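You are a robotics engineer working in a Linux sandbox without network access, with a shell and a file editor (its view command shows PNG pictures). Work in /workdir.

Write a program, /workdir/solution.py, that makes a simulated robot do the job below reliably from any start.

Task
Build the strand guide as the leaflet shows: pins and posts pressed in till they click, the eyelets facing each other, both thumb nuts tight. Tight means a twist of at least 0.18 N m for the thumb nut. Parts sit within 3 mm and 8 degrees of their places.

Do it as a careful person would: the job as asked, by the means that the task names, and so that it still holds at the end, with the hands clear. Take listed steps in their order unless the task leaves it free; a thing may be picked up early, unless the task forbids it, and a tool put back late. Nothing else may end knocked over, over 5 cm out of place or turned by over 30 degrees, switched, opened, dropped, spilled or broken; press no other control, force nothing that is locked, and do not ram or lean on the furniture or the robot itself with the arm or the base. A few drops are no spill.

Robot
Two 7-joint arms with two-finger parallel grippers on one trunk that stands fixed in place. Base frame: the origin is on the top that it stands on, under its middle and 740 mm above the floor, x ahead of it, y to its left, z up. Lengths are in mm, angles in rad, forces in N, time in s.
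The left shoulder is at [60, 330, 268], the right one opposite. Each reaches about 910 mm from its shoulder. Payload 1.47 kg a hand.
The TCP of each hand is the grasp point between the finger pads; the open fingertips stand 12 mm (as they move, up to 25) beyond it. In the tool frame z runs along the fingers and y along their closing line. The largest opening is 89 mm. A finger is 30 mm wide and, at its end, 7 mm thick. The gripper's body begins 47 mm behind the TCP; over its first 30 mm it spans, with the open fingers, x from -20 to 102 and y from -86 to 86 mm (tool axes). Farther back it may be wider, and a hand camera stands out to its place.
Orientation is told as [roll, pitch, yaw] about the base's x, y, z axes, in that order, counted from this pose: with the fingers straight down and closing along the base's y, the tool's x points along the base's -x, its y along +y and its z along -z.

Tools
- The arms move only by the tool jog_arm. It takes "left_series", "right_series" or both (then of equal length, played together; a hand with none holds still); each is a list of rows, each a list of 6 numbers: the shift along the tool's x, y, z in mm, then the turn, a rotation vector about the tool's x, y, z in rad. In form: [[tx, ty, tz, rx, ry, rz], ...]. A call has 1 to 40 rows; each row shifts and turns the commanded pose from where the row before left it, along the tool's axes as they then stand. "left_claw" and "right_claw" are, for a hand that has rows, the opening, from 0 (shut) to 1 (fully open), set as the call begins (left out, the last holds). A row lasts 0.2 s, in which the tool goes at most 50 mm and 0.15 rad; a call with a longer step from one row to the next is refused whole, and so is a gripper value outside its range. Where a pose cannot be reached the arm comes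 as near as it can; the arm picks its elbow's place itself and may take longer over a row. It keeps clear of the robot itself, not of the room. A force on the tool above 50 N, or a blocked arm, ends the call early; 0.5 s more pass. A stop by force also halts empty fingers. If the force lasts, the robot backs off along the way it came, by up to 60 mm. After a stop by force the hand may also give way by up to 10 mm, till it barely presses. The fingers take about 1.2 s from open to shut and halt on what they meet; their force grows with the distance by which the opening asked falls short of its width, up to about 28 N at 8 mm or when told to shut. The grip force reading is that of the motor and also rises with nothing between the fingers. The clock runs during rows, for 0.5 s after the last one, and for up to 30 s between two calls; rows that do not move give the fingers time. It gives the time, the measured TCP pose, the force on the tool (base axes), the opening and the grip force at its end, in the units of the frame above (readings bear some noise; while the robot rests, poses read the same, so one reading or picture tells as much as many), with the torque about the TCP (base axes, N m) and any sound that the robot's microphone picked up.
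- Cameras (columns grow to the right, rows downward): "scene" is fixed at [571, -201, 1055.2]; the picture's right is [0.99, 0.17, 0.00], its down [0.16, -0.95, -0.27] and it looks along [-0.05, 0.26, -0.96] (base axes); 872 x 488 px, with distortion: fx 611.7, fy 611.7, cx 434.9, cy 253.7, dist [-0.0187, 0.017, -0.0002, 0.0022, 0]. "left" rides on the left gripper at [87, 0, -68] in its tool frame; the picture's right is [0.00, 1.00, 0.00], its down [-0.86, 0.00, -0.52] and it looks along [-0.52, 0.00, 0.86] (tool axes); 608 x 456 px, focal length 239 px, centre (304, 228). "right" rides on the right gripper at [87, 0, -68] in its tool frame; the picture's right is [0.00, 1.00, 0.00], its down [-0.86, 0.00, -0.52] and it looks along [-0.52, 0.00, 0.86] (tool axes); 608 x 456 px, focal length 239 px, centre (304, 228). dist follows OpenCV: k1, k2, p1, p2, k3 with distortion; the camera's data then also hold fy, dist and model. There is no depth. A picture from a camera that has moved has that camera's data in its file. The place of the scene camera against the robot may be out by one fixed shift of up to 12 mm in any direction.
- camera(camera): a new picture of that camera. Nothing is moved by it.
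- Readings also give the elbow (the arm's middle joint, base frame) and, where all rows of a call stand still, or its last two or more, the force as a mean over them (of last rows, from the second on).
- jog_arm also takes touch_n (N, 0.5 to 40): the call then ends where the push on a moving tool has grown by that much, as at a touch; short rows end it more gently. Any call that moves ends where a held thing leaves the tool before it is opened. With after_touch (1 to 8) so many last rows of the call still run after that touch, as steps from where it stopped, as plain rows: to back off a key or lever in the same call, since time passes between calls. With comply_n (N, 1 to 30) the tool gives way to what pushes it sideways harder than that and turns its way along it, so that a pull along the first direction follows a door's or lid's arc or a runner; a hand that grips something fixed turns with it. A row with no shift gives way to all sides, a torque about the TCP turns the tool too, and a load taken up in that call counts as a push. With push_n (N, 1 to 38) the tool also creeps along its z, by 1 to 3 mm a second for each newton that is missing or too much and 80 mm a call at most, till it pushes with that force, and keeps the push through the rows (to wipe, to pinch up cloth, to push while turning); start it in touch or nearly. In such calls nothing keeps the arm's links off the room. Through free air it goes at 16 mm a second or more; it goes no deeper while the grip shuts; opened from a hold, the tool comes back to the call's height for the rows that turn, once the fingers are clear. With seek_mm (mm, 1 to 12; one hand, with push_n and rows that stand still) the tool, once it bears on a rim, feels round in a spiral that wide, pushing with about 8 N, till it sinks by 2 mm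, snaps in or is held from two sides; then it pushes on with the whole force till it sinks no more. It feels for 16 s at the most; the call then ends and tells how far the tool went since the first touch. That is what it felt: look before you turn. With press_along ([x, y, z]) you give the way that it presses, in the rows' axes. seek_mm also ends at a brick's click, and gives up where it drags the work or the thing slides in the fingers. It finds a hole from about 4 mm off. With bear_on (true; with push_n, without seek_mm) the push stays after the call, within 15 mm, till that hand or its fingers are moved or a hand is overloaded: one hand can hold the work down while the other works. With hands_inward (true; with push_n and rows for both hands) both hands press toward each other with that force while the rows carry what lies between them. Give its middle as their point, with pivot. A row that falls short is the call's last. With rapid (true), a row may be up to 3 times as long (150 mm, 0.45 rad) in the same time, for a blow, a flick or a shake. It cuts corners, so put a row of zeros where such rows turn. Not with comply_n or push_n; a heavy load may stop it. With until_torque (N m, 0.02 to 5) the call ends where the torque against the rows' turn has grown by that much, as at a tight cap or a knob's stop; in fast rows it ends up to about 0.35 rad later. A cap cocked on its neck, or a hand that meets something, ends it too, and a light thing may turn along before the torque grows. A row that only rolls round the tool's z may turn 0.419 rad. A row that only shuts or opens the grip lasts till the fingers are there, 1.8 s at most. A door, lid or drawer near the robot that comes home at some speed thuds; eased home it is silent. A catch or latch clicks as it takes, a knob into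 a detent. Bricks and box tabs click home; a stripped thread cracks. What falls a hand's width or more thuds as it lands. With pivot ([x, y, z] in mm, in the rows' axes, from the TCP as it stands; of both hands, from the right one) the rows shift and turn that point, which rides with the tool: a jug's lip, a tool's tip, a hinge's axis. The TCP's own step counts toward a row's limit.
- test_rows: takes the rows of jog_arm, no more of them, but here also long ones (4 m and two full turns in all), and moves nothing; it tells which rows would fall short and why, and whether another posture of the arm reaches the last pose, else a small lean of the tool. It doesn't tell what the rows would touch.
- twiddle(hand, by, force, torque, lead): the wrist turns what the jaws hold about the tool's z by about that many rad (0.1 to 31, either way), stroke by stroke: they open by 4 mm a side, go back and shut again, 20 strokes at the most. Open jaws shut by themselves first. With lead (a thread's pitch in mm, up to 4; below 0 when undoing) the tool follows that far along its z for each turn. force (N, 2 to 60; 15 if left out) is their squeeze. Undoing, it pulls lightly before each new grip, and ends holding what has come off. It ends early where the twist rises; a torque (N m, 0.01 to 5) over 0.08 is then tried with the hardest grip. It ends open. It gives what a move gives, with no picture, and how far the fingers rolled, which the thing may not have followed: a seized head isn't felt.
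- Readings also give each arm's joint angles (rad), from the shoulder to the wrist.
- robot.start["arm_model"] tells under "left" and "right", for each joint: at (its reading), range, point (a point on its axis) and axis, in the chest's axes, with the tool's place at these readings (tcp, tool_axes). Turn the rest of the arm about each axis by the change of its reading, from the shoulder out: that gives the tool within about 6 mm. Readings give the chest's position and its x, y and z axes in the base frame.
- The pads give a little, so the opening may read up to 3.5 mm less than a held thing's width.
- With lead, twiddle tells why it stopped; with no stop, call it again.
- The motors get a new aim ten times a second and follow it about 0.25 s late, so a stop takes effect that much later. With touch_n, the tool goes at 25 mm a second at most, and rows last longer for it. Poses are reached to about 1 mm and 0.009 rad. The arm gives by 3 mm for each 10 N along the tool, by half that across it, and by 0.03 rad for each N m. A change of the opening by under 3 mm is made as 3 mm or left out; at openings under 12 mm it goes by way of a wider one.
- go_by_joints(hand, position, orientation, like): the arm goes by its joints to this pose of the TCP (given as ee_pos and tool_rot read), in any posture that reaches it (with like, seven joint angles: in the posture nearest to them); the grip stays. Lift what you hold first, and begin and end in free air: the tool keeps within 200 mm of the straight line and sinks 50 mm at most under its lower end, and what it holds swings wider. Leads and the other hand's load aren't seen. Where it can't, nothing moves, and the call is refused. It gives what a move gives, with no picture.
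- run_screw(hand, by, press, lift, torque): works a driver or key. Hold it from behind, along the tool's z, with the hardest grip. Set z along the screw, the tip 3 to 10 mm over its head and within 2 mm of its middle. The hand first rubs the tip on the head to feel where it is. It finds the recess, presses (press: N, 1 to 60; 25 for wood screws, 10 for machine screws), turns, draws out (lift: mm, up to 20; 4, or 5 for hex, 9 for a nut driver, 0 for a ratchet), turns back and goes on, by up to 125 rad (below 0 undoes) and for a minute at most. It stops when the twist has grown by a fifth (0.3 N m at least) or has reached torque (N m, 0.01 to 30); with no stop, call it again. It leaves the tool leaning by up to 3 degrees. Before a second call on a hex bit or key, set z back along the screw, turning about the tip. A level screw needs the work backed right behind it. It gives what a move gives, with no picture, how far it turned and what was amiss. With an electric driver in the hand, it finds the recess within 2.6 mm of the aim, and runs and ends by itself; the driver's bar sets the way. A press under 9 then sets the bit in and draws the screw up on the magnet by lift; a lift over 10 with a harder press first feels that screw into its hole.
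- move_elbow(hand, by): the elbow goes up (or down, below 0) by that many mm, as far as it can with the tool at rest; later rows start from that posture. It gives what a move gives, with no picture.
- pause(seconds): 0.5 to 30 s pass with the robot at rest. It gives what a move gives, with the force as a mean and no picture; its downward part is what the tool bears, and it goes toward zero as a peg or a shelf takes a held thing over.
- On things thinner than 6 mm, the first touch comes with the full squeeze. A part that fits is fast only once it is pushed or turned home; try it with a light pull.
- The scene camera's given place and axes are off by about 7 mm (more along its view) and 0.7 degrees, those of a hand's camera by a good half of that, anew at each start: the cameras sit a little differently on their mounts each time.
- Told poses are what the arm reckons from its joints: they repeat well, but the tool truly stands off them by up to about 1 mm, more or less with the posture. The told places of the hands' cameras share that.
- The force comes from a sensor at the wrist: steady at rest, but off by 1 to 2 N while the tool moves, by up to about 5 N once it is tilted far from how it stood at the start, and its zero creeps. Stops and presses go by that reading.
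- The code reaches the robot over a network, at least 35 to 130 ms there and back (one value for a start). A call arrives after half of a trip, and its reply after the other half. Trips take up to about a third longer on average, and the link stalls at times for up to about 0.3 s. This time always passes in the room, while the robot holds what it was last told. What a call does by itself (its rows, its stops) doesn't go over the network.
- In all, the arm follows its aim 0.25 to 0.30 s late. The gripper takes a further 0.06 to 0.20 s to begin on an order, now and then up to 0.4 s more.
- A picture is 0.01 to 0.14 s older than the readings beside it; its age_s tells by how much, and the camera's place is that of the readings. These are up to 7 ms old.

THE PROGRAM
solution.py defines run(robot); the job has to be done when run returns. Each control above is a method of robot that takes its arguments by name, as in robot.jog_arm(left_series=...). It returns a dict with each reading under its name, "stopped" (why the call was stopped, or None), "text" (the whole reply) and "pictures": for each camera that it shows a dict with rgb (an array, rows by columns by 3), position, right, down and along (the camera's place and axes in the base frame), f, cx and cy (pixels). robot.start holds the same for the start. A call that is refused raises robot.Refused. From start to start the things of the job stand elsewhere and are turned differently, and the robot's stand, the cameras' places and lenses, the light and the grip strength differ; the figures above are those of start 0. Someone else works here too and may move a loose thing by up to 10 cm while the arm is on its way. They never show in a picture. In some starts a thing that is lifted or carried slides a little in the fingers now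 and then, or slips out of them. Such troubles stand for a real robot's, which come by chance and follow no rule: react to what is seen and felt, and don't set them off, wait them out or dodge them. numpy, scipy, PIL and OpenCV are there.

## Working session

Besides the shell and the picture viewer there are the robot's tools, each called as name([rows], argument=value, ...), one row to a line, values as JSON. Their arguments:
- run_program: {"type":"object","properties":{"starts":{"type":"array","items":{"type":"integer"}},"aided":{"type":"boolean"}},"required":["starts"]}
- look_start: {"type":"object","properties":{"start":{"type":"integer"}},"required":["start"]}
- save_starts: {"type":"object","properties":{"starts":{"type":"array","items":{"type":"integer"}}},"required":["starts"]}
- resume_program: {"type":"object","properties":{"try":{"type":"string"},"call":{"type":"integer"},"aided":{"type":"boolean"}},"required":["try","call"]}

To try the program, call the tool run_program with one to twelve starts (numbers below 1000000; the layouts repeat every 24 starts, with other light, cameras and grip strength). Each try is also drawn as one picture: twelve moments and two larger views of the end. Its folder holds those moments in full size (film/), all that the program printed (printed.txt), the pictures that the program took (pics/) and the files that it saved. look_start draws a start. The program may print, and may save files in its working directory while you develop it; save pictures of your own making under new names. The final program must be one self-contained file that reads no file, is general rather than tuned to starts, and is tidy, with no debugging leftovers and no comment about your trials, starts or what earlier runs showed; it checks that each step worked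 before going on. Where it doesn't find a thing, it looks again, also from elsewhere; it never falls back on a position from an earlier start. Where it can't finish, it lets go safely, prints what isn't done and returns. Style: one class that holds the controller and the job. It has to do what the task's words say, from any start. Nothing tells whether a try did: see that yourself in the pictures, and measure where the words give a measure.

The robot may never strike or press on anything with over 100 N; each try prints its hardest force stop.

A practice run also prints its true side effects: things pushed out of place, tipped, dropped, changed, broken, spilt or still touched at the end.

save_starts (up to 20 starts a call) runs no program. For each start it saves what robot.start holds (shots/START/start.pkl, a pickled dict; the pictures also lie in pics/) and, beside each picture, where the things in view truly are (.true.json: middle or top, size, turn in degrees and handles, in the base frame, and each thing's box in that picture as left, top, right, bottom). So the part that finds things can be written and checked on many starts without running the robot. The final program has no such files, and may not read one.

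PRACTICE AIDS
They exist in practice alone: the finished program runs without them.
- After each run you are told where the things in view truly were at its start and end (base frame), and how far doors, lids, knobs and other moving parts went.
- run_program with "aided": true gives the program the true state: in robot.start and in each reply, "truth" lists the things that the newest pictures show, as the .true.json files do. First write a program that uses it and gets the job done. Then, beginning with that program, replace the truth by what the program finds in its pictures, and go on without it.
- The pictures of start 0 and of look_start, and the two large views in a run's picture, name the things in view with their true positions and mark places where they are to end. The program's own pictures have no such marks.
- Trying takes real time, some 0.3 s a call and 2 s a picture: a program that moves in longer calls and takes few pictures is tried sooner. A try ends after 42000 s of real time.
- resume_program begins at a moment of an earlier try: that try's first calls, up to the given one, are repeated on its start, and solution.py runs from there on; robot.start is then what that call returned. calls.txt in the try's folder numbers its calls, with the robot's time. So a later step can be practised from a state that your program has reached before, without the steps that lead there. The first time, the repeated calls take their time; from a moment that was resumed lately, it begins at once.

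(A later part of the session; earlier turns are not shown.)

```bash
cd /workdir; cat src/a_geometry.py
```

```text
"""Builds the strand guide with two arms, guided by the hand cameras and by touch.

Lengths are in mm and angles in rad. A pose is a 4 x 4 matrix; a part's own frame
has its origin in the middle of its underside and its z up.
"""
from contextlib import suppress
from itertools import product
from types import SimpleNamespace as Record

import cv2
import numpy as np
from numpy.linalg import inv, norm
from scipy.optimize import least_squares
from scipy.spatial.transform import Rotation

HANDS = ("left", "right")
UP = np.array([0.0, 0.0, 1.0])
FINGERS_DOWN = np.diag([-1.0, 1.0, -1.0])
FULL_OPENING = 88.8
CAMERA_PLACE = np.array([87.0, 0.0, -68.0])
CAMERA_PITCH = 0.543
HEADINGS = np.radians(np.arange(-180, 180, 10.0))
DIRECTIONS = np.c_[np.cos(HEADINGS), np.sin(HEADINGS), 0 * HEADINGS]

PIN_PLACES = [(30, 16.5), (-30, 16.5), (60, -16.5), (0, -16.5), (-60, -16.5)]
POST_PLACES = [(106, 0), (-106, 0)]
STUD_PLACES = [(75, 32), (-75, 32)]
BASE_TOP = 18.0
TRAY_FLOOR = 4.0
TRAY_RIM = 13.0
RACK_TOP = 15.0
TRAY_HALF = (134.0, 126.0)
LEAFLET_WIDTH = 420.0
# Cross-sections (y, z) of the leaflet's stand; the printed sheet joins the first two corners.
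LEAFLET_SECTIONS = {
    "leaflet": np.array([(0.0, 4.0), (150.0, 264.0), (200.0, 0.0)]),
    "lying leaflet": np.array([(0.0, 198.0), (230.0, 4.0), (-35.0, 0.0)]),
}

# Solids are upright prisms (x, y, bottom, top, a, b): a box with half sides a and b, or
# a cylinder of radius a where b is 0. Marks are flat rings and squares (x, y, z, a, b).
SOLIDS = {
    "base": [(0, 0, 0, 18, 125, 52)] + [(x, y, 18, 58, 4, 0) for x, y in STUD_PLACES],
    "pin": [(0, 0, 0, 10, 4, 0), (0, 0, 10, 16, 8, 0), (0, 0, 16, 40, 4, 0)],
    "roller": [(0, 0, 0, 14, 18, 0)],
    "post": [(0, 0, 0, 10.6, 4.9, 4.9), (0, 0, 10.6, 33.4, 6.4, 12.4)],
    "sleeve": [(0, 0, 0, 22, 9, 0)],
    "guard": [(0, 2, 0, 5, 92, 44), (0, 12, 5, 25, 10, 0)],
    "nut": [(0, 0, 0, 7, 9, 0), (0, 0, 7, 16, 13.3, 0)],
    "tray": [(side * (TRAY_HALF[0] - 1.5), 0, 0, TRAY_RIM, 1.5, TRAY_HALF[1]) for side in (-1, 1)]
    + [(0, side * (TRAY_HALF[1] - 1.5), 0, TRAY_RIM, TRAY_HALF[0], 1.5) for side in (-1, 1)],
}
MARKS = {
    "base": [(x, y, 18, 4.1, 0) for x, y in PIN_PLACES]
    + [(x, y, 18, 5.1, 5.1) for x, y in POST_PLACES],
    "roller": [(0, 0, 14, 9.5, 0), (0, 0, 14, 4.5, 0)],
    "sleeve": [(0, 0, 22, 4.7, 0)],
    "guard": [(x, y, 5, 5, 0) for x, y in PIN_PLACES + STUD_PLACES],
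    "nut": [(0, 0, 16, 4, 0)],
}
EYELET = Record(height=23.0, out=7.5, radius=6.3)
# The solid by whose top a thing's colour is sought.
FACES = {kind: SOLIDS[kind][index] for kind, index in dict(
    base=0, pin=1, roller=0, post=1, sleeve=0, guard=0, nut=1).items()}
FACES["tray"] = (0, 0, 0, TRAY_RIM, *TRAY_HALF)
ROUND = ("pin", "roller", "sleeve", "nut")
# Likely errors of shifts and turns: of a thing that stands level, and of a camera's seat.
LEVEL = np.array([10, 10, 0, 0, 0, 0.3])
MOUNT_ERRORS = np.array([3, 3, 5, 0.006, 0.006, 0.006])

# How each part is handled. tips: height of the fingertips over its underside; width: what
# the grip reads on it; wide, loose: openings to take it and to let it go; waits, sits: height
# of its underside in the tray and on the base; travel: from the rim to its seat; entered: how
# near its seat it surely is past the rim; foot: where and how wide a fallen one is held.
HANDLING = {
    "pin": Record(tips=17.0, width=8, wide=26, loose=22, waits=5, sits=8, travel=10,
                  entered=8.5, foot=(10, 16, 16)),
    "roller": Record(tips=3.6, width=36, wide=52, loose=44, waits=4, sits=24, travel=24,
                     entered=7, foot=(0, 5, 36)),
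    "post": Record(tips=16.0, width=26, wide=42, loose=38, waits=5, sits=8, travel=10,
                   entered=6.5, foot=(0, 8, 10)),
    "sleeve": Record(tips=7.5, width=18, wide=36, loose=30, waits=4, sits=18, travel=40,
                     entered=7, foot=(0, 8.5, 18)),
    "guard": Record(tips=9.5, width=20, wide=40, loose=34, waits=20, sits=40, travel=18,
                    entered=5.5, foot=None),
    "nut": Record(tips=3.0, width=26.5, wide=42, loose=38, waits=4, sits=52.4, travel=5.6,
                  entered=3.6, foot=(0, 5.5, 18)),
}
# How a dropped part may come to rest: its spin about its own axis, then its tilt.
UPRIGHT, ON_SIDE, UPENDED = (0, 0), (0, np.pi / 2), (0, np.pi)
RESTS = {
    "pin": [UPRIGHT, (0, 0.6), (0, 1.2), (0, 1.736), (0, 2.2), (0, 2.65), UPENDED],
    "roller": [UPRIGHT, (0, 0.5), (0, 1.0), ON_SIDE],
    "post": [UPRIGHT, UPENDED] + list(product((0, np.pi / 2), (0.55, 1.05, np.pi / 2, 2.1))),
    "sleeve": [UPRIGHT, (0, 0.5), (0, 1.0), ON_SIDE],
    "nut": [UPRIGHT, (0, 0.5), (0, 1.03), ON_SIDE, (0, 2.1), (0, 2.6), UPENDED],
}
NUT_TIGHT_HEIGHT = 45.0
PITCH = 1.25
# The least fit of outline and of colour by which a part is known, in the order of the search.
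LEAST = dict(roller=(0.45, 0.5), post=(0.33, 0.5), guard=(0.3, 0.5), sleeve=(0.33, 0.2),
             pin=(0.3, 0.75), nut=(0.48, 0.6))
PRESSED = ("pin", "post")
STEPS = [(kind, place) for kind, places in (
    ("pin", PIN_PLACES), ("roller", PIN_PLACES), ("post", POST_PLACES), ("sleeve", STUD_PLACES),
    ("guard", [(0, 0)]), ("nut", STUD_PLACES)) for place in places]
CARRY_HEIGHT = 130.0
ATTEMPTS = 10
LEANS = (0.0, 0.26, 0.52, 0.7, -0.2)
# Bearings of the shoulder that turn the upper arm's bulge away from the work.
TUCKED, SWUNG = -0.7, -2.97
MEETING_PLACES = [(430, -40, 220), (520, 0, 260), (450, 40, 340)]
POSTURES = (("left", False), ("left", True), ("right", False))
LOOKOUTS = (("left", (380, 230, 250)), ("right", (450, 0, 250)),
            ("right", (420, -330, 150)), ("left", (660, 300, 150)))


class Trouble(Exception):
    """A step did not work."""


# ---------------------------------------------------------------- poses

def frame(x=0.0, y=0.0, z=0.0, yaw=0.0):
    """Upright poses; the arguments broadcast."""
    x, y, z, yaw = np.broadcast_arrays(x, y, z, yaw)
    pose = np.zeros(x.shape + (4, 4))
    pose[..., 0, 0] = pose[..., 1, 1] = np.cos(yaw)
    pose[..., 1, 0], pose[..., 0, 1] = np.sin(yaw), -np.sin(yaw)
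    pose[..., 2, 2] = pose[..., 3, 3] = 1
    pose[..., 0, 3], pose[..., 1, 3], pose[..., 2, 3] = x, y, z
    return pose


def rigid(axes, place):
    pose = np.eye(4)
    pose[:3, :3], pose[:3, 3] = axes, place
    return pose


def screw(step):
    """The pose made of a shift and a rotation vector."""
    return rigid(Rotation.from_rotvec(step[3:]).as_matrix(), step[:3])


def tipped(tilt):
    """The pose turned about y, which takes z toward x."""
    return screw(np.array([0, 0, 0, 0, tilt, 0.0]))


def leaning(lean):
    """Tool axes with the camera on the +x side and the fingertips tipped toward that side."""
    c, s = np.cos(lean), np.sin(lean)
    return np.array([[c, 0, s], [0, -1, 0], [s, 0, -c]])


def apply(pose, points):
    return points @ pose[..., :3, :3].swapaxes(-1, -2) + pose[..., None, :3, 3]


def raised(pose, by):
    return frame(z=by) @ pose


def yaw_of(pose):
    return np.arctan2(pose[..., 1, 0], pose[..., 0, 0])


def tilt_of(pose):
    return np.arccos(np.clip(pose[..., 2, 2], -1, 1))


def wrap(angle):
    return (angle + np.pi) % (2 * np.pi) - np.pi


def ramp(value, low, high):
    return np.clip((value - low) / (high - low), 0, 1)


def other_hand(hand):
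    return HANDS[1 - HANDS.index(hand)]


def thing(kind, pose, solids=None):
    """A known thing. A part that has been set has its place on the base; fast ones are done."""
    return Record(kind=kind, pose=pose, solids=solids or SOLIDS.get(kind, []), place=None,
                  fast=False, stray=False)


# ---------------------------------------------------------------- the arm

def chain(arm, joints):
    """Tool poses, joint points and joint axes for rows of joint angles."""
    turn = np.tile(np.eye(3), (len(joints), 1, 1))
    shift = np.tile(arm.chest, (len(joints), 1))
    points, axes = [], []
    for point, axis, angle in zip(arm.point, arm.axis, (joints - arm.at).T):
        points.append(turn @ point + shift)
        axes.append(turn @ axis)
        turn = turn @ Rotation.from_rotvec(np.outer(angle, axis)).as_matrix()
        shift = points[-1] - turn @ point
    tool = np.tile(np.eye(4), (len(joints), 1, 1))
    tool[:, :3, :3], tool[:, :3, 3] = turn @ arm.tool_axes.T, turn @ arm.tcp + shift
    return tool, np.stack(points, 1), np.stack(axes, 1)


def solve(arm, poses, shoulder=None):
    """Joint angles for tool poses, with the elbow up, and which poses they reach.

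    The shoulder faces the hand unless its bearing is given.
    """
    offset = poses[:, :2, 3] - arm.point[0, :2]
    bearing = np.arctan2(offset[:, 1], offset[:, 0])
    stretch = ramp(norm(offset, axis=1), 250, 850)
    joints = np.zeros((len(poses), 7))
    joints[:, 0], joints[:, 1], joints[:, 3] = bearing, 1.1 * stretch - 0.2, 2.5 - 1.5 * stretch
    joints[:, 5], joints[:, 6] = 1.0, wrap(bearing - yaw_of(poses))
    if shoulder is not None:
        joints[:, 0], joints[:, 2] = shoulder, bearing - shoulder
        joints[:, 1] *= np.sign(np.cos(shoulder))
    joints[:, ::2] *= np.sign(arm.axis_sign)
    free = [j for j in range(7) if j != (2 if shoulder is None else 0)]
    for _ in range(24):
        tool, points, axes = chain(arm, joints)
        turn = Rotation.from_matrix(poses[:, :3, :3] @ tool[:, :3, :3].swapaxes(1, 2))
        error = np.c_[poses[:, :3, 3] - tool[:, :3, 3], 250 * turn.as_rotvec()]
        slopes = np.concatenate([np.cross(axes, tool[:, None, :3, 3] - points), 250 * axes], 2)
        slopes = slopes[:, free]
        damping = (9 + 0.2 * (error ** 2).sum(1))[:, None, None] * np.eye(6)
        step = np.linalg.solve(slopes @ slopes.swapaxes(1, 2) + damping, slopes @ error[..., None])
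        joints[:, free] += step[..., 0]
        joints[:, 6] = wrap(joints[:, 6])
        joints[:, 3] = np.maximum(joints[:, 3], 0.5)
    return joints, norm(error, axis=1) < 0.5


def strain(arm, joints):
    """A cost that rises near joint limits, a straight elbow and a straight or twisted wrist."""
    slack = np.minimum(joints - arm.range[:, 0], arm.range[:, 1] - joints)[:, [1, 3, 4, 5, 6]]
    return (4 * (ramp(slack, 0.3, 0.1) ** 2).sum(1) + 100 * (slack.min(1) < 0.07)
            + 8 * ramp(joints[:, 3], 1.1, 0.55) ** 2 + 8 * ramp(joints[:, 5], 0.5, 0.1) ** 2
            + 8 * ramp(abs(joints[:, 4]), 0.6, 1.6) ** 2)


def tip_depth(opening):
    """How far the fingertips stand beyond the TCP."""
    return 24.9 - 13.3 * (opening / FULL_OPENING) ** 2.6


def stance(handling, lean, offset):
    """The tool's pose for a grasp, in the frame of the part, with the camera on its +x side."""
    tip = tip_depth(handling.width)
    return rigid(leaning(lean), (offset + 15.4 * lean - tip * np.sin(lean), 0,
                                 handling.tips + tip * np.cos(lean) + 15 * abs(np.sin(lean))))


def foot_grasps(kind):
    """Grasps at a part's foot that leave its top free, and how much of the foot each covers."""
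    low, high, width = HANDLING[kind].foot
    tip = tip_depth(width)
    pad = np.array([(x, 0, tip - z) for x in np.linspace(-15, 15, 21) for z in range(0, 41, 2)])
    foot = np.array([(0, 0, z) for z in np.linspace(low, high, 12)])
    grasps, shares = [], []
    for lean, offset in product(np.radians(np.arange(40, 321, 10)), np.arange(-15, 15.1, 1.5)):
        grasp = rigid(leaning(lean), (offset - tip * np.sin(lean), 0, 0))
        points = apply(grasp, pad)
        grasp = raised(grasp, high - points[abs(points[:, 0]) < 17, 2].max())
        x, _, z = apply(inv(grasp), foot).T
        share = (ramp(15 - abs(x), -0.5, 1.5) * ramp(tip - z, 0, 3)).mean()
        if share > 0.4:
            grasps.append(grasp)
            shares.append(share)
    return np.array(grasps), np.array(shares)


def finger_solids(opening):
    """The fingers and the linkage behind them as boxes in the tool's frame."""
    tip = tip_depth(opening)
    boxes = [(0, 0, -130, tip - 40, 18, opening / 2 + 50)]
    for side in (-1, 1):
        boxes.append((0, side * (opening / 2 + 3.8), tip - 13, tip, 15, 3.8))
        boxes.append((0, side * (opening / 2 + 6), tip - 40, tip - 13, 15, 6))
    return boxes


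def finger_points(opening):
    """Points on the faces of both fingers, in the tool's frame."""
    rim = [(0, 0), (3.8, 0), (7.6, 0), (11.5, 13), (0, 13), (12, 25), (12, 37), (28, 45)]
    return np.array([(x, side * (opening / 2 + y), tip_depth(opening) - z)
                     for side in (-1, 1) for y, z in rim for x in np.linspace(-15, 15, 5 if z else 9)])


def arm_spheres(arm, joints):
    """Middles and radii of spheres that cover the arm and the hand's body, and the tool poses."""
    tool, points, axes = chain(arm, joints)
    shoulder, upper, elbow, wrist, flange = (points[:, j] for j in (1, 2, 3, 4, 6))
    side, hinge, reach = axes[:, 1], axes[:, 3], -np.sign(arm.axis_sign) * axes[:, 4]
    spheres = [(shoulder - 70 * side, 64), (shoulder + 0.375 * (upper - shoulder) - 60 * side, 70)]
    spheres += [(shoulder + t * (upper - shoulder), 48) for t in (0.3, 0.5, 0.7, 0.9)]
    spheres += [(elbow + v * hinge, 58) for v in (0, 45, 85)]
    spheres += [(elbow + t * (wrist - elbow) + v * hinge, 58) for t, v in ((0.15, 65), (0.3, 35))]
    spheres += [(wrist + u * reach, 46) for u in (60, 120, 180)]
    spheres += [(wrist, 62), ((wrist + flange) / 2, 55), (flange, 50)]
    body = [(0, 0, -105, 44), (0, 30, -68, 21), (0, -30, -68, 21), (0, 60, -68, 21),
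            (0, -60, -68, 21), (50, 0, -80, 20), (84, 0, -68, 24)]
    spheres += [(apply(tool, np.array([b[:3]]))[:, 0], b[3]) for b in body]
    return np.stack([s[0] for s in spheres], 1), np.array([s[1] for s in spheres]), tool


# ---------------------------------------------------------------- solids

def gap_to(item, points):
    """Distance of points from a thing, counting the room under it as taken."""
    local = apply(inv(item.pose), points)
    if item.kind in LEAFLET_SECTIONS:
        corners = LEAFLET_SECTIONS[item.kind]
        across, inside = np.inf, True
        for a, b in zip(corners, np.roll(corners, 1, 0)):
            offset, edge = local[..., 1:] - a, b - a
            foot = np.clip(offset @ edge / (edge @ edge), 0, 1)[..., None] * edge
            across = np.minimum(across, norm(offset - foot, axis=-1))
            inside = inside & (offset @ [-edge[1], edge[0]] > 0)
        return join(np.where(inside, -across, across), abs(local[..., 0]) - LEAFLET_WIDTH / 2)
    gap = np.inf
    for x, y, _, top, a, b in item.solids:
        dx, dy = abs(local[..., 0] - x), abs(local[..., 1] - y)
        flat = join(dx - a, dy - b) if b else np.hypot(dx, dy) - a
        gap = np.minimum(gap, join(flat, local[..., 2] - top))
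    return gap


def join(one, other):
    """Signed distance from the overlap of two shapes that are bounded at right angles."""
    return (np.hypot(np.maximum(one, 0), np.maximum(other, 0))
            + np.minimum(np.maximum(one, other), 0))


def hidden(points, eye, pose, solids, grow):
    """Which points the solids, grown by that much, hide from the eye."""
    local = apply(inv(pose), np.vstack([points, eye]))
    start, ray = local[:-1], local[-1] - local[:-1] + 1e-9
    covered = np.zeros(len(points), bool)
    for x, y, bottom, top, a, b in solids:
        origin = start - (x, y, (bottom + top) / 2)
        half = np.array([a, b or a, (top - bottom) / 2]) + grow
        ends = (-half - origin) / ray, (half - origin) / ray
        enter, leave = np.minimum(*ends).max(1), np.maximum(*ends).min(1)
        if not b:
            square = (ray[:, :2] ** 2).sum(1)
            middle = -(origin[:, :2] * ray[:, :2]).sum(1) / square
            spread = middle ** 2 - ((origin[:, :2] ** 2).sum(1) - half[0] ** 2) / square
            spread = np.sqrt(np.maximum(spread, 0))
            enter, leave = np.maximum(enter, middle - spread), np.minimum(leave, middle + spread)
        covered |= np.maximum(enter, 0) < np.minimum(leave, 1)
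    return covered


def border(x, y, z, a, b, step):
    """Points round a level ring or rectangle, and their tangents."""
    if not b:
        angle = np.linspace(0, 2 * np.pi, max(12, int(2 * np.pi * a / step)), endpoint=False)
        c, s = np.cos(angle), np.sin(angle)
        return np.c_[x + a * c, y + a * s, z + 0 * c], np.c_[-s, c, 0 * c]
    corners = np.array([(x + a, y + b, z), (x - a, y + b, z), (x - a, y - b, z), (x + a, y - b, z)])
    return merged([line(p, q, step) for p, q in zip(corners, np.roll(corners, 1, 0))])


def line(start, end, step):
    length = norm(np.subtract(end, start))
    count = max(3, int(length / step))
    tangent = np.subtract(end, start) / length
    along = (np.arange(count) + 1) / (count + 1) * length
    return start + along[:, None] * tangent, np.tile(tangent, (count, 1))


def merged(pieces):
    return tuple(np.concatenate(column) for column in zip(*pieces))


def hull(solids):
    """Points round the rims of solids."""
    return np.vstack([border(x, y, z, a, b, (a + b) / 5)[0]
                      for x, y, bottom, top, a, b in solids for z in (bottom, top)])


def bounds(item):
    """The middle of a thing's bounding box, and the height of its lowest point."""
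    points = apply(item.pose, hull(item.solids))
    return (points.min(0) + points.max(0)) / 2, points[:, 2].min()


def centred(kind, spin, tilt):
    """The pose of a part in that attitude with its middle at the origin."""
    item = thing(kind, tipped(tilt) @ frame(yaw=spin))
    return frame(*-bounds(item)[0]) @ item.pose


def meeting(sights, guess):
    """The point near a guess where lines of sight, each an eye and a ray, come together."""
    weights = [np.eye(3) - np.outer(ray, ray) / (ray @ ray) for _, ray in sights] + [np.eye(3) / 30]
    points = [eye for eye, _ in sights] + [guess]
    return np.linalg.solve(sum(weights), sum(w @ point for w, point in zip(weights, points)))
```

```bash
cd /workdir; cat src/b_vision.py
```

```text
# ---------------------------------------------------------------- pictures

def make_view(picture, tool, opening, mount):
    """A hand camera's picture, made ready for colour and edge searches."""
    left, _, right = np.linalg.svd(np.array([picture[k] for k in ("right", "down", "along")]).T)
    view = Record(told=rigid(left @ right, picture["position"]), f=picture["f"], tool=tool,
                  centre=np.array([picture["cx"], picture["cy"]]), opening=opening)
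    view.pose = view.told @ mount
    rgb = np.asarray(picture["rgb"], np.float32)
    tone = np.sqrt(cv2.GaussianBlur(rgb, (0, 0), 0.6) + 8)
    dx, dy = (cv2.Scharr(tone, -1, *order) / 32 for order in ((1, 0), (0, 1)))
    view.edges = np.dstack([(dx * dx).sum(2), (dx * dy).sum(2), (dy * dy).sum(2)])
    view.soft_edges = cv2.GaussianBlur(view.edges, (0, 0), 0.9)
    view.grain = 0.1 + 2 * np.sqrt(np.median(view.edges[..., 0]))
    red, green, blue = np.log(cv2.blur(rgb, (3, 3)) + 8).transpose(2, 0, 1)
    view.colour = np.stack([red - green - 0.12, blue - green + 0.28, green - 5])
    table = (abs(view.colour[:2]) < 0.12).all(0)
    if table.mean() > 0.03:
        view.colour -= np.median(view.colour[:, table], axis=1)[:, None, None]
    view.blocked = np.zeros(rgb.shape[:2], np.uint8)
    for x, y, bottom, top, a, b in finger_solids(opening):
        corners = [(x + i * (a + 3), y + j * (b + 3), z)
                   for i in (-1, 1) for j in (-1, 1) for z in (max(bottom, -60), top + 3)]
        cover(view.blocked, view, apply(tool, np.array(corners)), 1)
    view.blocked[int(0.88 * len(rgb)):] = 1
    return view


def project(view, points, pose=None):
    pose = view.pose if pose is None else pose
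    local = (points - pose[:3, 3]) @ pose[:3, :3]
    return local[..., :2] / np.maximum(local[..., 2:], 1) * view.f + view.centre


def cover(image, view, points, value):
    """Paints over the part of a picture that these points span."""
    ahead = points[(points - view.pose[:3, 3]) @ view.pose[:3, 2] > 15]
    if len(ahead):
        cv2.fillConvexPoly(image, cv2.convexHull(project(view, ahead).astype(np.int32)), value)


def in_sight(view, item):
    """Whether the whole top of a part lies in the free part of the picture."""
    x, y, _, top, a, b = FACES[item.kind]
    pixels = project(view, apply(item.pose, border(x, y, top, a + 6, b and b + 6, 10)[0]))
    return (sample(view.blocked.astype(np.float32), pixels[None]) == 0).all()


def sample(image, pixels, mode=cv2.INTER_LINEAR):
    """Values at rows of pixels; not a number outside the picture."""
    rows = [cv2.remap(image, pixels[i:i + 30000].astype(np.float32), None, mode,
                      borderValue=(np.nan,) * 4) for i in range(0, len(pixels), 30000)]
    return np.concatenate(rows)


def chart(view, kind):
    """How much each pixel looks like that kind of thing, the table's colour being the norm."""
    warm, cool, light = view.colour
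    blue = ramp(cool, 0.45, 0.6)
    grey = ramp(cool, 0.06, 0.17) * ramp(warm, -0.33, -0.25) * ramp(warm, 0.1, 0) * (1 - blue)
    looks = {
        "roller": lambda: ramp(warm, 0.15, 0.35),
        "post": lambda: blue,
        "tray": lambda: ramp(warm, -0.2, -0.3) * (1 - blue),
        "guard": lambda: ramp(cool, -0.08, -0.18) * ramp(warm, -0.15, -0.05),
        "sleeve": lambda: -light / 0.6,
        "nut": lambda: np.maximum(ramp(cool, -0.2, -0.5) * ramp(warm, -0.15, -0.05), light / 0.4),
        "pin": lambda: grey,
    }.get(kind, lambda: grey * ramp(light, -0.9, -0.5))()
    return np.where(view.blocked, np.nan, looks).astype(np.float32)


def footprint(kind, margin):
    """Points that have a thing's colour, and points beside it that have not."""
    if kind in LEAFLET_SECTIONS:
        bend, top, foot = LEAFLET_SECTIONS[kind]
        ahead = (top - bend) / norm(top - bend)
        back, length = ((foot - bend) / norm(foot - bend), 200) if bend[1] > 50 else (-ahead, 0)
        rims = [border(0, 150 - length / 2, 0, LEAFLET_WIDTH / 2 + m, 150 + length / 2 + m, 50)[0]
                for m in (-margin, margin)]
        return [np.c_[x, bend + np.outer(np.maximum(y, 0), ahead) - np.outer(np.minimum(y, 0), back)]
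                for x, y, _ in (rim.T for rim in rims)]
    x, y, _, top, a, b = FACES[kind]
    if b:
        return [border(x, y, top, a + m, b + m, (a + b) / 8)[0] for m in (-margin, margin)]
    return [border(x, y, top, r, 0, r / 2)[0] for r in (0.72 * a, a + margin)]


def contrast(views, kind, poses, margin):
    """For each pose: how much more of the thing's colour lies within its border than round it."""
    charts = [chart(view, kind) for view in views]
    means = []
    for points in footprint(kind, margin):
        world = apply(poses, points).astype(np.float32)
        values = np.stack([sample(c, project(v, world)) for v, c in zip(views, charts)])
        seen = np.isfinite(values)
        means.append(np.nansum(values, (0, 2)) / np.maximum(seen.sum((0, 2)), 1))
        means[-1][seen.any(0).mean(1) < 0.6] = np.nan
    return np.nan_to_num(means[0] - means[1], nan=-1)


def spread(pose, reach, step, turns=(0.0,)):
    """Poses on a level grid round one pose."""
    line_ = np.arange(-int(reach / step), int(reach / step) + 1) * step
    x, y, turn = (a.ravel() for a in np.meshgrid(line_, line_, turns))
    poses = frame(yaw=turn) @ rigid(pose[:3, :3], 0)
    poses[:, :3, 3] = pose[:3, 3] + np.c_[x, y, 0 * x]
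    return poses


def peaks(poses, scores, least, apart, count):
    """The best poses that lie apart from each other."""
    scores, found = scores.copy(), []
    while len(found) < count and scores.max() > least:
        found.append(poses[scores.argmax()])
        scores[norm(poses[:, :2, 3] - found[-1][:2, 3], axis=1) < apart] = -1
    return found


def outline(view, item, others):
    """The thing's edges that the camera sees: points and tangents in the thing's own frame."""
    eye = view.pose[:3, 3]
    own_eye = apply(inv(item.pose), eye[None])[0]
    step = max(2.0, 3 * norm(own_eye) / view.f)
    pieces = [border(*mark, step) for mark in MARKS.get(item.kind, [])]
    if item.kind == "post":
        ring = border(EYELET.height, 0, np.sign(own_eye[0]) * EYELET.out, EYELET.radius, 0, step / 2)
        pieces.append([column[:, ::-1] for column in ring])
    if item.kind in LEAFLET_SECTIONS:
        bend, top, foot = LEAFLET_SECTIONS[item.kind]
        for p, q in ((bend, top), (foot, bend)):
            if (own_eye[1:] - p) @ (p[1] - q[1], q[0] - p[0]) > 0:
                half = LEAFLET_WIDTH / 2
                face = np.array([(-half, *p), (half, *p), (half, *q), (-half, *q)])
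                pieces += [line(m, n, 12) for m, n in zip(face, np.roll(face, 1, 0))]
    for x, y, bottom, top, a, b in item.solids:
        pace = max(step, (a + b) / 30)
        pieces += [border(x, y, z, a, b, pace) for z in (bottom, top)]
        if b:
            sides = [(x + i * a, y + j * b) for i in (-1, 1) for j in (-1, 1)]
        else:
            toward = own_eye[:2] - (x, y)
            angle = np.arccos(min(1, a / max(norm(toward), 1e-6)))
            sides = [(x + a * np.cos(t), y + a * np.sin(t))
                     for t in np.arctan2(toward[1], toward[0]) + np.array([-angle, angle])]
        pieces += [line((*side, bottom), (*side, top), pace) for side in sides]
    if not pieces:
        return np.zeros((0, 3)), np.zeros((0, 3))
    points, tangents = merged(pieces)
    world = apply(item.pose, points)
    pixels = project(view, world)
    runs = norm(project(view, apply(item.pose, points + tangents)) - pixels, axis=1)
    depth = (world - eye) @ view.pose[:3, 2]
    size = np.array(view.blocked.shape[::-1]) * (1, 0.88)
    shown = (pixels > 4).all(1) & (pixels < size - 4).all(1) & (runs * depth > 0.3 * view.f)
    shown &= ~hidden(world, eye, item.pose, item.solids, -0.2)
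    shown &= ~hidden(world, eye, view.tool, finger_solids(view.opening), 1.0)
    for other in others:
        if other.kind in LEAFLET_SECTIONS:
            share = np.linspace(0.02, 0.8, 14)[:, None, None]
            shown &= gap_to(other, world + share * (eye - world)).min(0) > 0
        elif other.kind not in ("tray", "guard"):
            shown &= ~hidden(world, eye, other.pose, other.solids, -0.2 if other.kind == "base" else 1)
    return points[shown], tangents[shown]


def crossing(view, poses, points, tangents):
    """Where edge points fall in the picture, and the directions across the edges there."""
    pixels = project(view, apply(poses, points))
    along = project(view, apply(poses, points + 0.5 * tangents)) - pixels
    along /= norm(along, axis=-1, keepdims=True) + 1e-9
    return pixels, along[..., ::-1] * (1, -1)


def strength(tensor, across):
    x, y = across[..., 0], across[..., 1]
    power = tensor[..., 0] * x * x + 2 * tensor[..., 1] * x * y + tensor[..., 2] * y * y
    return np.sqrt(np.maximum(np.nan_to_num(power), 0))


def match(view, item, poses, others=(), soft=True):
    """For each pose: how well the picture's edges follow the thing's outline (0 to 1)."""
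    points, tangents = outline(view, item, others)
    if len(points) < 12:
        return np.zeros(len(poses))
    pixels, across = crossing(view, poses, points, tangents)
    tensor = sample(view.soft_edges if soft else view.edges, pixels)
    over, along = strength(tensor, across), strength(tensor, across[..., ::-1] * (1, -1))
    return ((over - along) / (over + along + view.grain)).mean(1)


def edge_offsets(view, pixels, across, reach):
    """How far off each point the nearest strong edge lies, and how far to trust it."""
    steps = np.arange(-reach - 1, reach + 1.1, 0.5)
    places = pixels[:, None] + across[:, None] * steps[:, None]
    profile = strength(sample(view.edges, places, cv2.INTER_CUBIC), across[:, None])
    inner = profile[:, 2:-2]
    crest = (inner >= profile[:, 1:-3]) & (inner >= profile[:, 3:-1])
    rating = crest * inner * np.exp(-0.7 * (steps[2:-2] / reach) ** 2)
    rows, best = np.arange(len(pixels)), rating.argmax(1) + 2
    before, peak, after = (profile[rows, best + i] for i in (-2, 0, 2))
    fine = np.clip((after - before) / (2 * np.maximum(2 * peak - before - after, 1e-6)), -0.5, 0.5)
    return steps[best] + fine, ramp(rating.max(1), 0.6 * view.grain, 2.5 * view.grain)


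def fit(views, item, others=(), freedom=LEVEL, reaches=(3, 2, 1.5, 1.5)):
    """Moves the thing's pose till its outline lies on the pictures' edges.

    `freedom` gives the likely error of each shift and turn in the thing's frame.
    """
    moves = np.diag(np.array(freedom, float))
    moves = moves[moves.any(1)]
    start, amounts = item.pose, np.zeros(len(moves))
    for reach in reaches:
        slopes, misses, trust = [], [], []
        for view in views:
            points, tangents = outline(view, item, others)
            if len(points) < 6:
                continue
            pixels, across = crossing(view, item.pose, points, tangents)
            offsets, weights = edge_offsets(view, pixels, across, reach)
            nudged = [project(view, apply(item.pose @ screw(0.01 * m), points)) for m in moves]
            slopes.append(100 * ((np.array(nudged) - pixels) * across).sum(2).T)
            misses.append(offsets)
            trust.append(weights)
        if not slopes:
            break
        slopes, misses, trust = (np.concatenate(a) for a in (slopes, misses, trust))
        step = np.zeros(len(moves))
        for scale in (reach, reach / 2, reach / 3, reach / 3):
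            weights = trust / (1 + ((misses - slopes @ step) / scale) ** 2)
            step = np.linalg.solve((slopes.T * weights) @ slopes + np.eye(len(moves)),
                                   (slopes.T * weights) @ misses - amounts)
        amounts += step
        item.pose = start @ screw(amounts @ moves)


def fit_mount(views, pose):
    """The camera's seat on the hand and the base's pose that agree with all these views."""
    sights = []
    for view in views:
        guesses = [thing("base", raised(pose, by)) for by in range(-16, 17, 4)]
        base = max(guesses, key=lambda guess: locate(view, guess, (), 16, 0.03))
        fit([view], base, (), (10, 10, 5, 0.01, 0.01, 0.3), (4, 3, 2, 1.5, 1.5))
        if match(view, base, base.pose[None], soft=False)[0] > 0.42:
            points = outline(view, base, ())[0]
            sights.append((view, points, project(view, apply(base.pose, points))))
    if len(sights) < 2:
        raise Trouble("the base is not seen well enough to gauge the camera")

    def unpack(values):
        return screw(values[:6] * MOUNT_ERRORS), pose @ frame(*values[6:8], 0, values[8] / 100)

    def misses(values):
        mount, base_pose = unpack(values)
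        return np.concatenate([values[:6]] + [
            (project(view, apply(base_pose, points), view.told @ mount) - pixels).ravel()
            * 6 / np.sqrt(len(points)) for view, points, pixels in sights])

    return unpack(least_squares(misses, np.zeros(9)).x)


def locate(view, item, others=(), reach=6.0, swivel=0.0):
    """Pins the thing down near where it is taken to be; returns how well its outline fits."""
    size = max(np.hypot(*solid[4:]) for solid in item.solids)
    pace = max(0.8, 1.3 * norm(view.pose[:3, 3] - item.pose[:3, 3]) / view.f)
    count = int(swivel * size / pace / 1.5)
    poses = spread(item.pose, reach, pace, np.linspace(-swivel, swivel, 2 * count + 1)
                   if count else (0.0,))
    scores = match(view, item, poses, others)
    if scores.any():
        item.pose = poses[scores.argmax()]
        fit([view], item, others, LEVEL * (1, 1, 0, 0, 0, item.kind not in ROUND))
    return match(view, item, item.pose[None], others, soft=False)[0]


def find_large(views, kind, height, middle, reach, count=1, others=()):
    """The likeliest things of a large, cornered kind, with how well outline and colour fit."""
    span, step, margin = (np.pi, 12, 14) if kind in FACES else (2 * np.pi, 20, 25)
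    poses = spread(frame(*middle[:2], height), reach, step, np.arange(0, span, np.pi / 15))
    found = []
    for rough in peaks(poses, contrast(views, kind, poses, margin), 0.2, 120, count):
        guesses, options = [rough], []
        if kind in FACES:
            turn = np.pi / 2 if kind == "tray" else np.pi
            guesses.append(rough @ frame(y=2 * FACES[kind][1], yaw=turn))
        for view, pose in product(views, guesses):
            for reach, step, turn, margin in ((24, 6, 0.05, 12), (6, 2, 0.015, 5)):
                near = spread(pose, reach, step, turn * np.arange(-3, 4))
                ratings = contrast([view], kind, near, margin)
                pose = near[ratings.argmax()]
            item = thing(kind, pose)
            fit([view], item, others, LEVEL + (0, 0, 1, 0.003, 0.003, 0), (5, 3, 2, 1.5))
            item.fit, item.colour = match(view, item, item.pose[None], others)[0], ratings.max()
            item.pose = frame(*item.pose[:2, 3], height, yaw_of(item.pose))
            options.append(item)
        found.append(max(options, key=merit))
    return found


def merit(item):
    return item.fit + item.colour / 4


def find_small(view, kind, height, middle, reach, others):
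    """Upright parts of a small kind round a place, each with its outline's fit."""
    poses = spread(frame(*middle[:2], height), reach, 3, (0, np.pi / 3, 2 * np.pi / 3)
                   if kind == "post" else (0,))
    scores = contrast([view], kind, poses, 9)
    found = []
    for pose in peaks(poses, scores, 0.15, 22, 12):
        item = thing(kind, pose)
        item.fit = locate(view, item, others, 9, 1.6 * (kind == "post"))
        item.colour = contrast([view], kind, item.pose[None], 9)[0]
        found.append(item)
    return found


def odd_spots(view, kind, others, near, reach, count):
    """Lines of sight to small unknown things with that kind's colour, best near a point."""
    known = view.blocked.copy()
    for item in others:
        solids = item.solids + [(x, y, z, z, a, b) for x, y, z, a, b in MARKS.get(item.kind, [])]
        for x, y, bottom, top, a, b in solids:
            spots = [(x, y, a + 2, b and b + 2)] if a + b < 30 else [
                (x + i * a, y + j * b, 5, 0) for i in (-1, 1) for j in (-1, 1)]
            for x, y, a, b in spots:
                cover(known, view, apply(item.pose, hull([(x, y, bottom, top + 1, a, b)])), 1)
    scale = view.f / norm(near - view.pose[:3, 3])
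    power = view.edges[..., :1] + view.edges[..., 2:]
    edges = view.edges / (power + 25 * view.grain ** 2) * (1 - known)[..., None]
    xx, xy, yy = cv2.GaussianBlur(edges, (0, 0), 8 * scale).transpose(2, 0, 1)
    corners = np.sqrt(np.maximum((xx + yy) / 2 - np.hypot((xx - yy) / 2, xy), 0))
    colour = ramp(np.nan_to_num(chart(view, kind)), 0.2, 1) * (1 - known)
    colour = ramp(cv2.GaussianBlur(colour, (0, 0), 6 * scale), 0, 0.5)
    offsets = np.dstack(np.indices(known.shape)[::-1]) - project(view, near)
    odd = corners * colour / (1 + (norm(offsets, axis=2) / scale / reach) ** 2)
    rays = []
    while len(rays) < count and odd.max() > 0.02:
        pixel = np.unravel_index(odd.argmax(), odd.shape)[::-1]
        rays.append(view.pose[:3, :3] @ [*(pixel - view.centre) / view.f, 1])
        cv2.circle(odd, tuple(map(int, pixel)), int(24 * scale), 0, -1)
    return rays


def examine(views, kind, middle, others):
    """The attitude in which a part near that point best explains several close views."""
    charts = [np.clip(np.nan_to_num(chart(view, kind), nan=0.5), 0, 1) for view in views]
    inside = hull([(x, y, bottom + 1.5, top - 1.5, a - 1.5, b and b - 1.5)
                   for x, y, bottom, top, a, b in SOLIDS[kind]])[::3]
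    shifts = frame(*np.reshape(np.meshgrid(*[np.arange(-4, 5.0)] * 3), (3, -1)))

    def rate(item, poses, soft):
        points = apply(poses, inside)
        colour = np.mean([np.nan_to_num(sample(c, project(view, points))).mean(1)
                          for view, c in zip(views, charts)], 0)
        edges = np.mean([match(view, item, poses, others, soft) for view in views], 0)
        best = (edges + colour / 4).argmax()
        item.pose, item.fit, item.colour = poses[best], edges[best], colour[best]

    options = []
    for spin, tilt in RESTS[kind]:
        span = 2 * np.pi if 0 < tilt < np.pi else 0.1 if kind in ROUND else np.pi
        items = [thing(kind, frame(*middle, yaw) @ centred(kind, spin, tilt))
                 for yaw in np.arange(0, span, np.pi / 9)]
        for item in items:
            rate(item, frame(*2.2 * shifts[:, :3, 3].T) @ item.pose, True)
        for item in sorted(items, key=merit)[-2:]:
            rate(item, frame(*0.7 * shifts[:, :3, 3].T) @ item.pose, True)
            sway = 0.15 if 0 < tilt < np.pi else 0
            fit(views, item, others, (5, 5, 5, sway, sway, 0.15 * (kind not in ROUND)),
                (4, 3, 2, 2, 1.5, 1.5))
            rate(item, item.pose[None], False)
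            item.fit -= 0.03 * (0 < tilt < np.pi)
            options.append(item)
    return options


def examine_guard(views, rough, others):
    """The pose of a fallen guard that best explains several views, from a rough, level one."""
    options = [thing("guard", raised(rough.pose, by)) for by in (-6, 0, 6)]
    for guard in options:
        fit(views, guard, others, (10, 10, 10, 0.15, 0.15, 0.1), (10, 8, 6, 4, 3, 2, 1.5, 1.5))
        guard.fit = np.mean([match(view, guard, guard.pose[None], others, False) for view in views])
        guard.colour = 1.0
    return max(options, key=merit)
```

```bash
cd /workdir; cat src/c_motion.py
```

```text
class StrandGuide:
    """The controller and the job."""

    def __init__(self, robot):
        self.robot = robot
        self.state = robot.start
        self.arms = {}
        for hand in HANDS:
            arm = Record(**{key: np.array(value, float)
                            for key, value in robot.start["arm_model"][hand].items()})
            arm.chest = np.array(robot.start["chest position"], float)
            arm.axis_sign = arm.axis[0, 2]
            self.arms[hand] = arm
        self.aim = {hand: self.tool(hand) for hand in HANDS}
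        self.swung = {hand: False for hand in HANDS}
        self.mount = {hand: np.eye(4) for hand in HANDS}
        self.carried = None
        self.clicked = False
        self.lost_at = None
        self.tried = []
        self.rescues = 0
        self.leaflet = None
        self.base = None
        self.trays = []
        self.parts = []

    # ------------------------------------------------------------ readings

    def call(self, name, **arguments):
        self.state = getattr(self.robot, name)(**arguments)
        self.clicked |= "snap" in self.state["text"] or "click" in self.state["text"]
        part = self.carried
        if part and not self.holds(part.hand, part.width):
            self.lose()
            self.aim = {hand: self.tool(hand) for hand in HANDS}
            raise Trouble("the %s has left the fingers" % part.kind)

    def tool(self, hand):
        axes = Rotation.from_euler("xyz", self.state[hand + "_tool_rot"]).as_matrix()
        return rigid(axes @ FINGERS_DOWN, self.state[hand + "_ee_pos"])

    def joints(self, hand):
        return np.array(self.state[hand + "_joint angles"])

    def force(self, hand):
        return np.array(self.state[hand + "_ft_force"])

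    def opening(self, hand):
        return float(np.clip(self.state[hand + "_gripper_width"], 0, FULL_OPENING))

    def holds(self, hand, width):
        return -4 < self.opening(hand) - width < 2.5

    def forget(self, part):
        """Strikes a part off the list; one that may have fallen is sought where it last was."""
        self.parts = [other for other in self.parts if other is not part]
        if part.stray or part.place:
            self.lost_at = part.pose[:3, 3] * (1, 1, 0)

    def lose(self):
        """Notes that the carried part is out of the fingers, somewhere under them."""
        part, self.carried, self.tried = self.carried, None, []
        part.stray, part.pose = True, self.tool(part.hand)
        self.forget(part)

    def things(self, without=None):
        known = [self.base] + self.trays + self.parts
        return [item for item in known if item is not None and item is not without]

    # ------------------------------------------------------------ short moves

    def move(self, hand, pose, step=40.0, **options):
        """Goes straight to a pose; tells whether it got there without a stop."""
        start = self.aim[hand]
        turn = Rotation.from_matrix(start[:3, :3].T @ pose[:3, :3]).as_rotvec()
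        shift = pose[:3, 3] - start[:3, 3]
        if norm(shift) > 10:
            self.spare_leaflet(hand)
        count = int(np.clip(np.ceil(max(norm(shift) / step, norm(turn) / 0.14)), 1, 39))
        axes = [start[:3, :3] @ Rotation.from_rotvec(turn * i / count).as_matrix()
                for i in range(count)]
        rows = [[*(a.T @ shift / count), *(turn / count)] for a in axes] + [[0.0] * 6]
        self.call("jog_arm", **{hand + "_series": np.array(rows).tolist()}, **options)
        self.aim[hand] = pose.copy()
        if self.state["stopped"]:
            self.aim[hand][:3, 3] = self.tool(hand)[:3, 3]
        return not self.state["stopped"]

    def spare_leaflet(self, hand):
        """Raises the elbow of an arm that reaches closely over the leaflet."""
        joints = self.joints(hand)
        if self.leaflet and self.swung[hand] and abs(joints[0]) < abs(SWUNG):
            middles, radii, _ = arm_spheres(self.arms[hand], joints[None])
            if (gap_to(self.leaflet, middles) - radii).min() < 45:
                self.call("move_elbow", hand=hand, by=100)

    def shift(self, hand, by, **options):
        return self.move(hand, frame(*by) @ self.aim[hand], **options)

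    def settle(self, hand, pose):
        """Trims the hand's place in free air by what its reading is off."""
        for _ in range(2):
            error = pose[:3, 3] - self.tool(hand)[:3, 3]
            if norm(error) > 0.7:
                self.shift(hand, error)

    def back_off(self, hand, by):
        self.shift(hand, -by * self.aim[hand][:3, 2], step=15)

    def grip(self, hand, opening):
        self.call("jog_arm", **{hand + "_series": [[0.0] * 6],
                                hand + "_claw": min(1.0, opening / FULL_OPENING)})

    # ------------------------------------------------------------ planned moves

    def gaps(self, hand, joints, opening, without=None, load=None, alone=False):
        """The least room round the arm, and round the fingers and what they hold."""
        middles, radii, tool = arm_spheres(self.arms[hand], joints)
        tips = finger_points(opening) if load is None else np.vstack([finger_points(opening), load])
        tips = apply(tool, tips)
        room = middles[..., 2] - radii
        tip_room = tips[..., 2].min(1) + 4
        for name in HANDS:
            column = np.hypot(*(middles[:, -10:, :2] - self.arms[name].point[0, :2]).T).T - 62
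            room[:, -10:] = np.minimum(room[:, -10:],
                                       join(column, middles[:, -10:, 2] - 330) - radii[-10:])
        trunk = np.hypot(middles[..., 0] - 40, middles[..., 1]) - 45 - radii
        room = np.minimum(room, trunk)
        if not alone:
            other = other_hand(hand)
            others, sizes, _ = arm_spheres(self.arms[other], self.joints(other)[None])
            apart = norm(middles[:, :, None] - others[0], axis=-1) - sizes
            room = np.minimum(room, apart.min(2) - radii - 15)
        if self.leaflet:
            room = np.minimum(room, gap_to(self.leaflet, middles) - radii)
            room[:, 0] = np.minimum(room[:, 0], gap_to(self.leaflet, tips).min(1))
        for item in self.things(without):
            reach = max(np.hypot(s[0], s[1]) + np.hypot(s[4], s[5]) for s in item.solids) + 140
            near = norm(tool[:, :3, 3] - item.pose[:3, 3], axis=1) < reach
            if near.any():
                body = gap_to(item, middles[near, -7:]) - radii[-7:]
                tip_room[near] = np.minimum(tip_room[near], np.minimum(
                    gap_to(item, tips[near]).min(1), body.min(1)))
        return room.min(1), tip_room

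    def rate(self, hand, poses, swung, opening, without=None, alone=False):
        """The cost of holding the tool at each of these poses, and the joint angles."""
        shoulder = SWUNG if swung else None if self.leaflet or self.base else TUCKED
        joints, reached = solve(self.arms[hand], poses, shoulder)
        cost = np.full(len(poses), 1000.0)
        if reached.any():
            room, tip_room = self.gaps(hand, joints[reached], opening, without, alone=alone)
            cost[reached] = (strain(self.arms[hand], joints[reached])
                             + 6 * ramp(room, 35, 5) ** 2 + 1.5 * np.maximum(5 - room, 0)
                             + 6 * ramp(tip_room, 6, 1) ** 2 + 15 * np.maximum(1 - tip_room, 0))
        return cost, joints

    def hop(self, hand, joints, pose=None, splits=2):
        """Goes by the joints to that posture, in shorter legs where the robot refuses."""
        goal = chain(self.arms[hand], joints[None])[0][0] if pose is None else pose
        orientation = Rotation.from_matrix(goal[:3, :3] @ FINGERS_DOWN).as_euler("xyz")
        try:
            self.call("go_by_joints", hand=hand, position=goal[:3, 3].tolist(),
                      orientation=orientation.tolist(), like=joints.tolist())
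        except self.robot.Refused:
            return bool(splits
                        and self.hop(hand, (self.joints(hand) + joints) / 2, None, splits - 1)
                        and self.hop(hand, joints, pose, splits - 1))
        there = norm(self.tool(hand)[:3, 3] - goal[:3, 3]) < 12 and not self.state["stopped"]
        if pose is not None or not there:
            self.call("pause", seconds=0.5)
        self.aim[hand] = goal.copy() if there else self.tool(hand)
        return there

    def follow(self, hand, goal, pose=None):
        """Takes the lowest way to a posture that leaves room all along."""
        start = self.joints(hand)
        lift = np.eye(7)[1] * (1 if self.swung[hand] else -1)
        ways = [[start, goal]]
        for by in (0.12, 0.25, 0.4, 0.6):
            ways += [[start, (start + goal) / 2 + by * lift, goal],
                     [start, start + by * lift, goal + by * lift, goal]]
        carried = self.carried if self.carried and self.carried.hand == hand else None
        load = carried and apply(carried.held, hull(carried.solids))
        best, best_room = None, -np.inf
        for way in ways:
            path = np.vstack([np.linspace(a, b, 24) for a, b in zip(way, way[1:])])
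            room = np.minimum(*self.gaps(hand, path, self.opening(hand), carried, load))
            if room.min() > best_room + 2:
                best, best_room = way, room.min()
            if best_room > min(18, room[0] - 3, room[-1] - 3):
                break
        return (all(self.hop(hand, joints) for joints in best[1:-1])
                and self.hop(hand, goal, pose))

    def go(self, hand, pose, shoulder=None):
        joints, reached = solve(self.arms[hand], pose[None], SWUNG if self.swung[hand] else shoulder)
        return bool(reached[0]) and self.follow(hand, joints[0], pose)

    def swing(self, hand):
        """Turns the shoulder half way round, or back, with the hand high up."""
        sign = -self.arms[hand].axis_sign
        postures = [np.array([sign * a, 0.3, -sign * a, 1.0, 0, 1.3, 0])
                    for a in np.linspace(-TUCKED, -SWUNG, 7)]
        postures += [postures[-1] - np.eye(7)[1] * by for by in (0.3, 0.6)]
        if self.swung[hand]:
            postures.reverse()
        self.follow(hand, postures[0])
        for joints in postures[1:]:
            self.hop(hand, joints)
        self.swung[hand] = bool(abs(self.joints(hand)[0]) > 1.5)

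    def park(self, hand):
        """Takes the hand up and aside, out of the other one's way."""
        side = np.sign(self.arms[hand].point[0, 1])
        if self.tool(hand)[2, 3] < 400 or side * self.tool(hand)[1, 3] < 380:
            self.go(hand, frame(560, side * 430, 450, -side * 0.6) @ rigid(leaning(0.3), 0), TUCKED)

    def hover(self, hand, target, distance, heading=None, liked_lean=0.38):
        """Brings the hand's camera over a point; tells whether it could."""
        leans = np.array([-0.2, 0.0, 0.15, 0.38, 0.6])
        sight = np.array([-np.sin(CAMERA_PITCH - 0.16), 0, np.cos(CAMERA_PITCH - 0.16)])
        stands = np.array([rigid(leaning(lean), -leaning(lean) @ (CAMERA_PLACE + distance * sight))
                           for lean in leans])
        poses = (frame(*target, HEADINGS)[:, None] @ stands).reshape(-1, 4, 4)
        cost, joints = self.rate(hand, poses, self.swung[hand], self.opening(hand))
        cost += np.tile(20 * (leans - liked_lean) ** 2, len(HEADINGS))
        cost += 0.3 * abs(joints - self.joints(hand)).max(1)
        if heading is not None:
            cost += 3 * abs(wrap(yaw_of(poses) - heading))
        best = cost.argmin()
        return cost[best] < 30 and self.follow(hand, joints[best], poses[best])
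```

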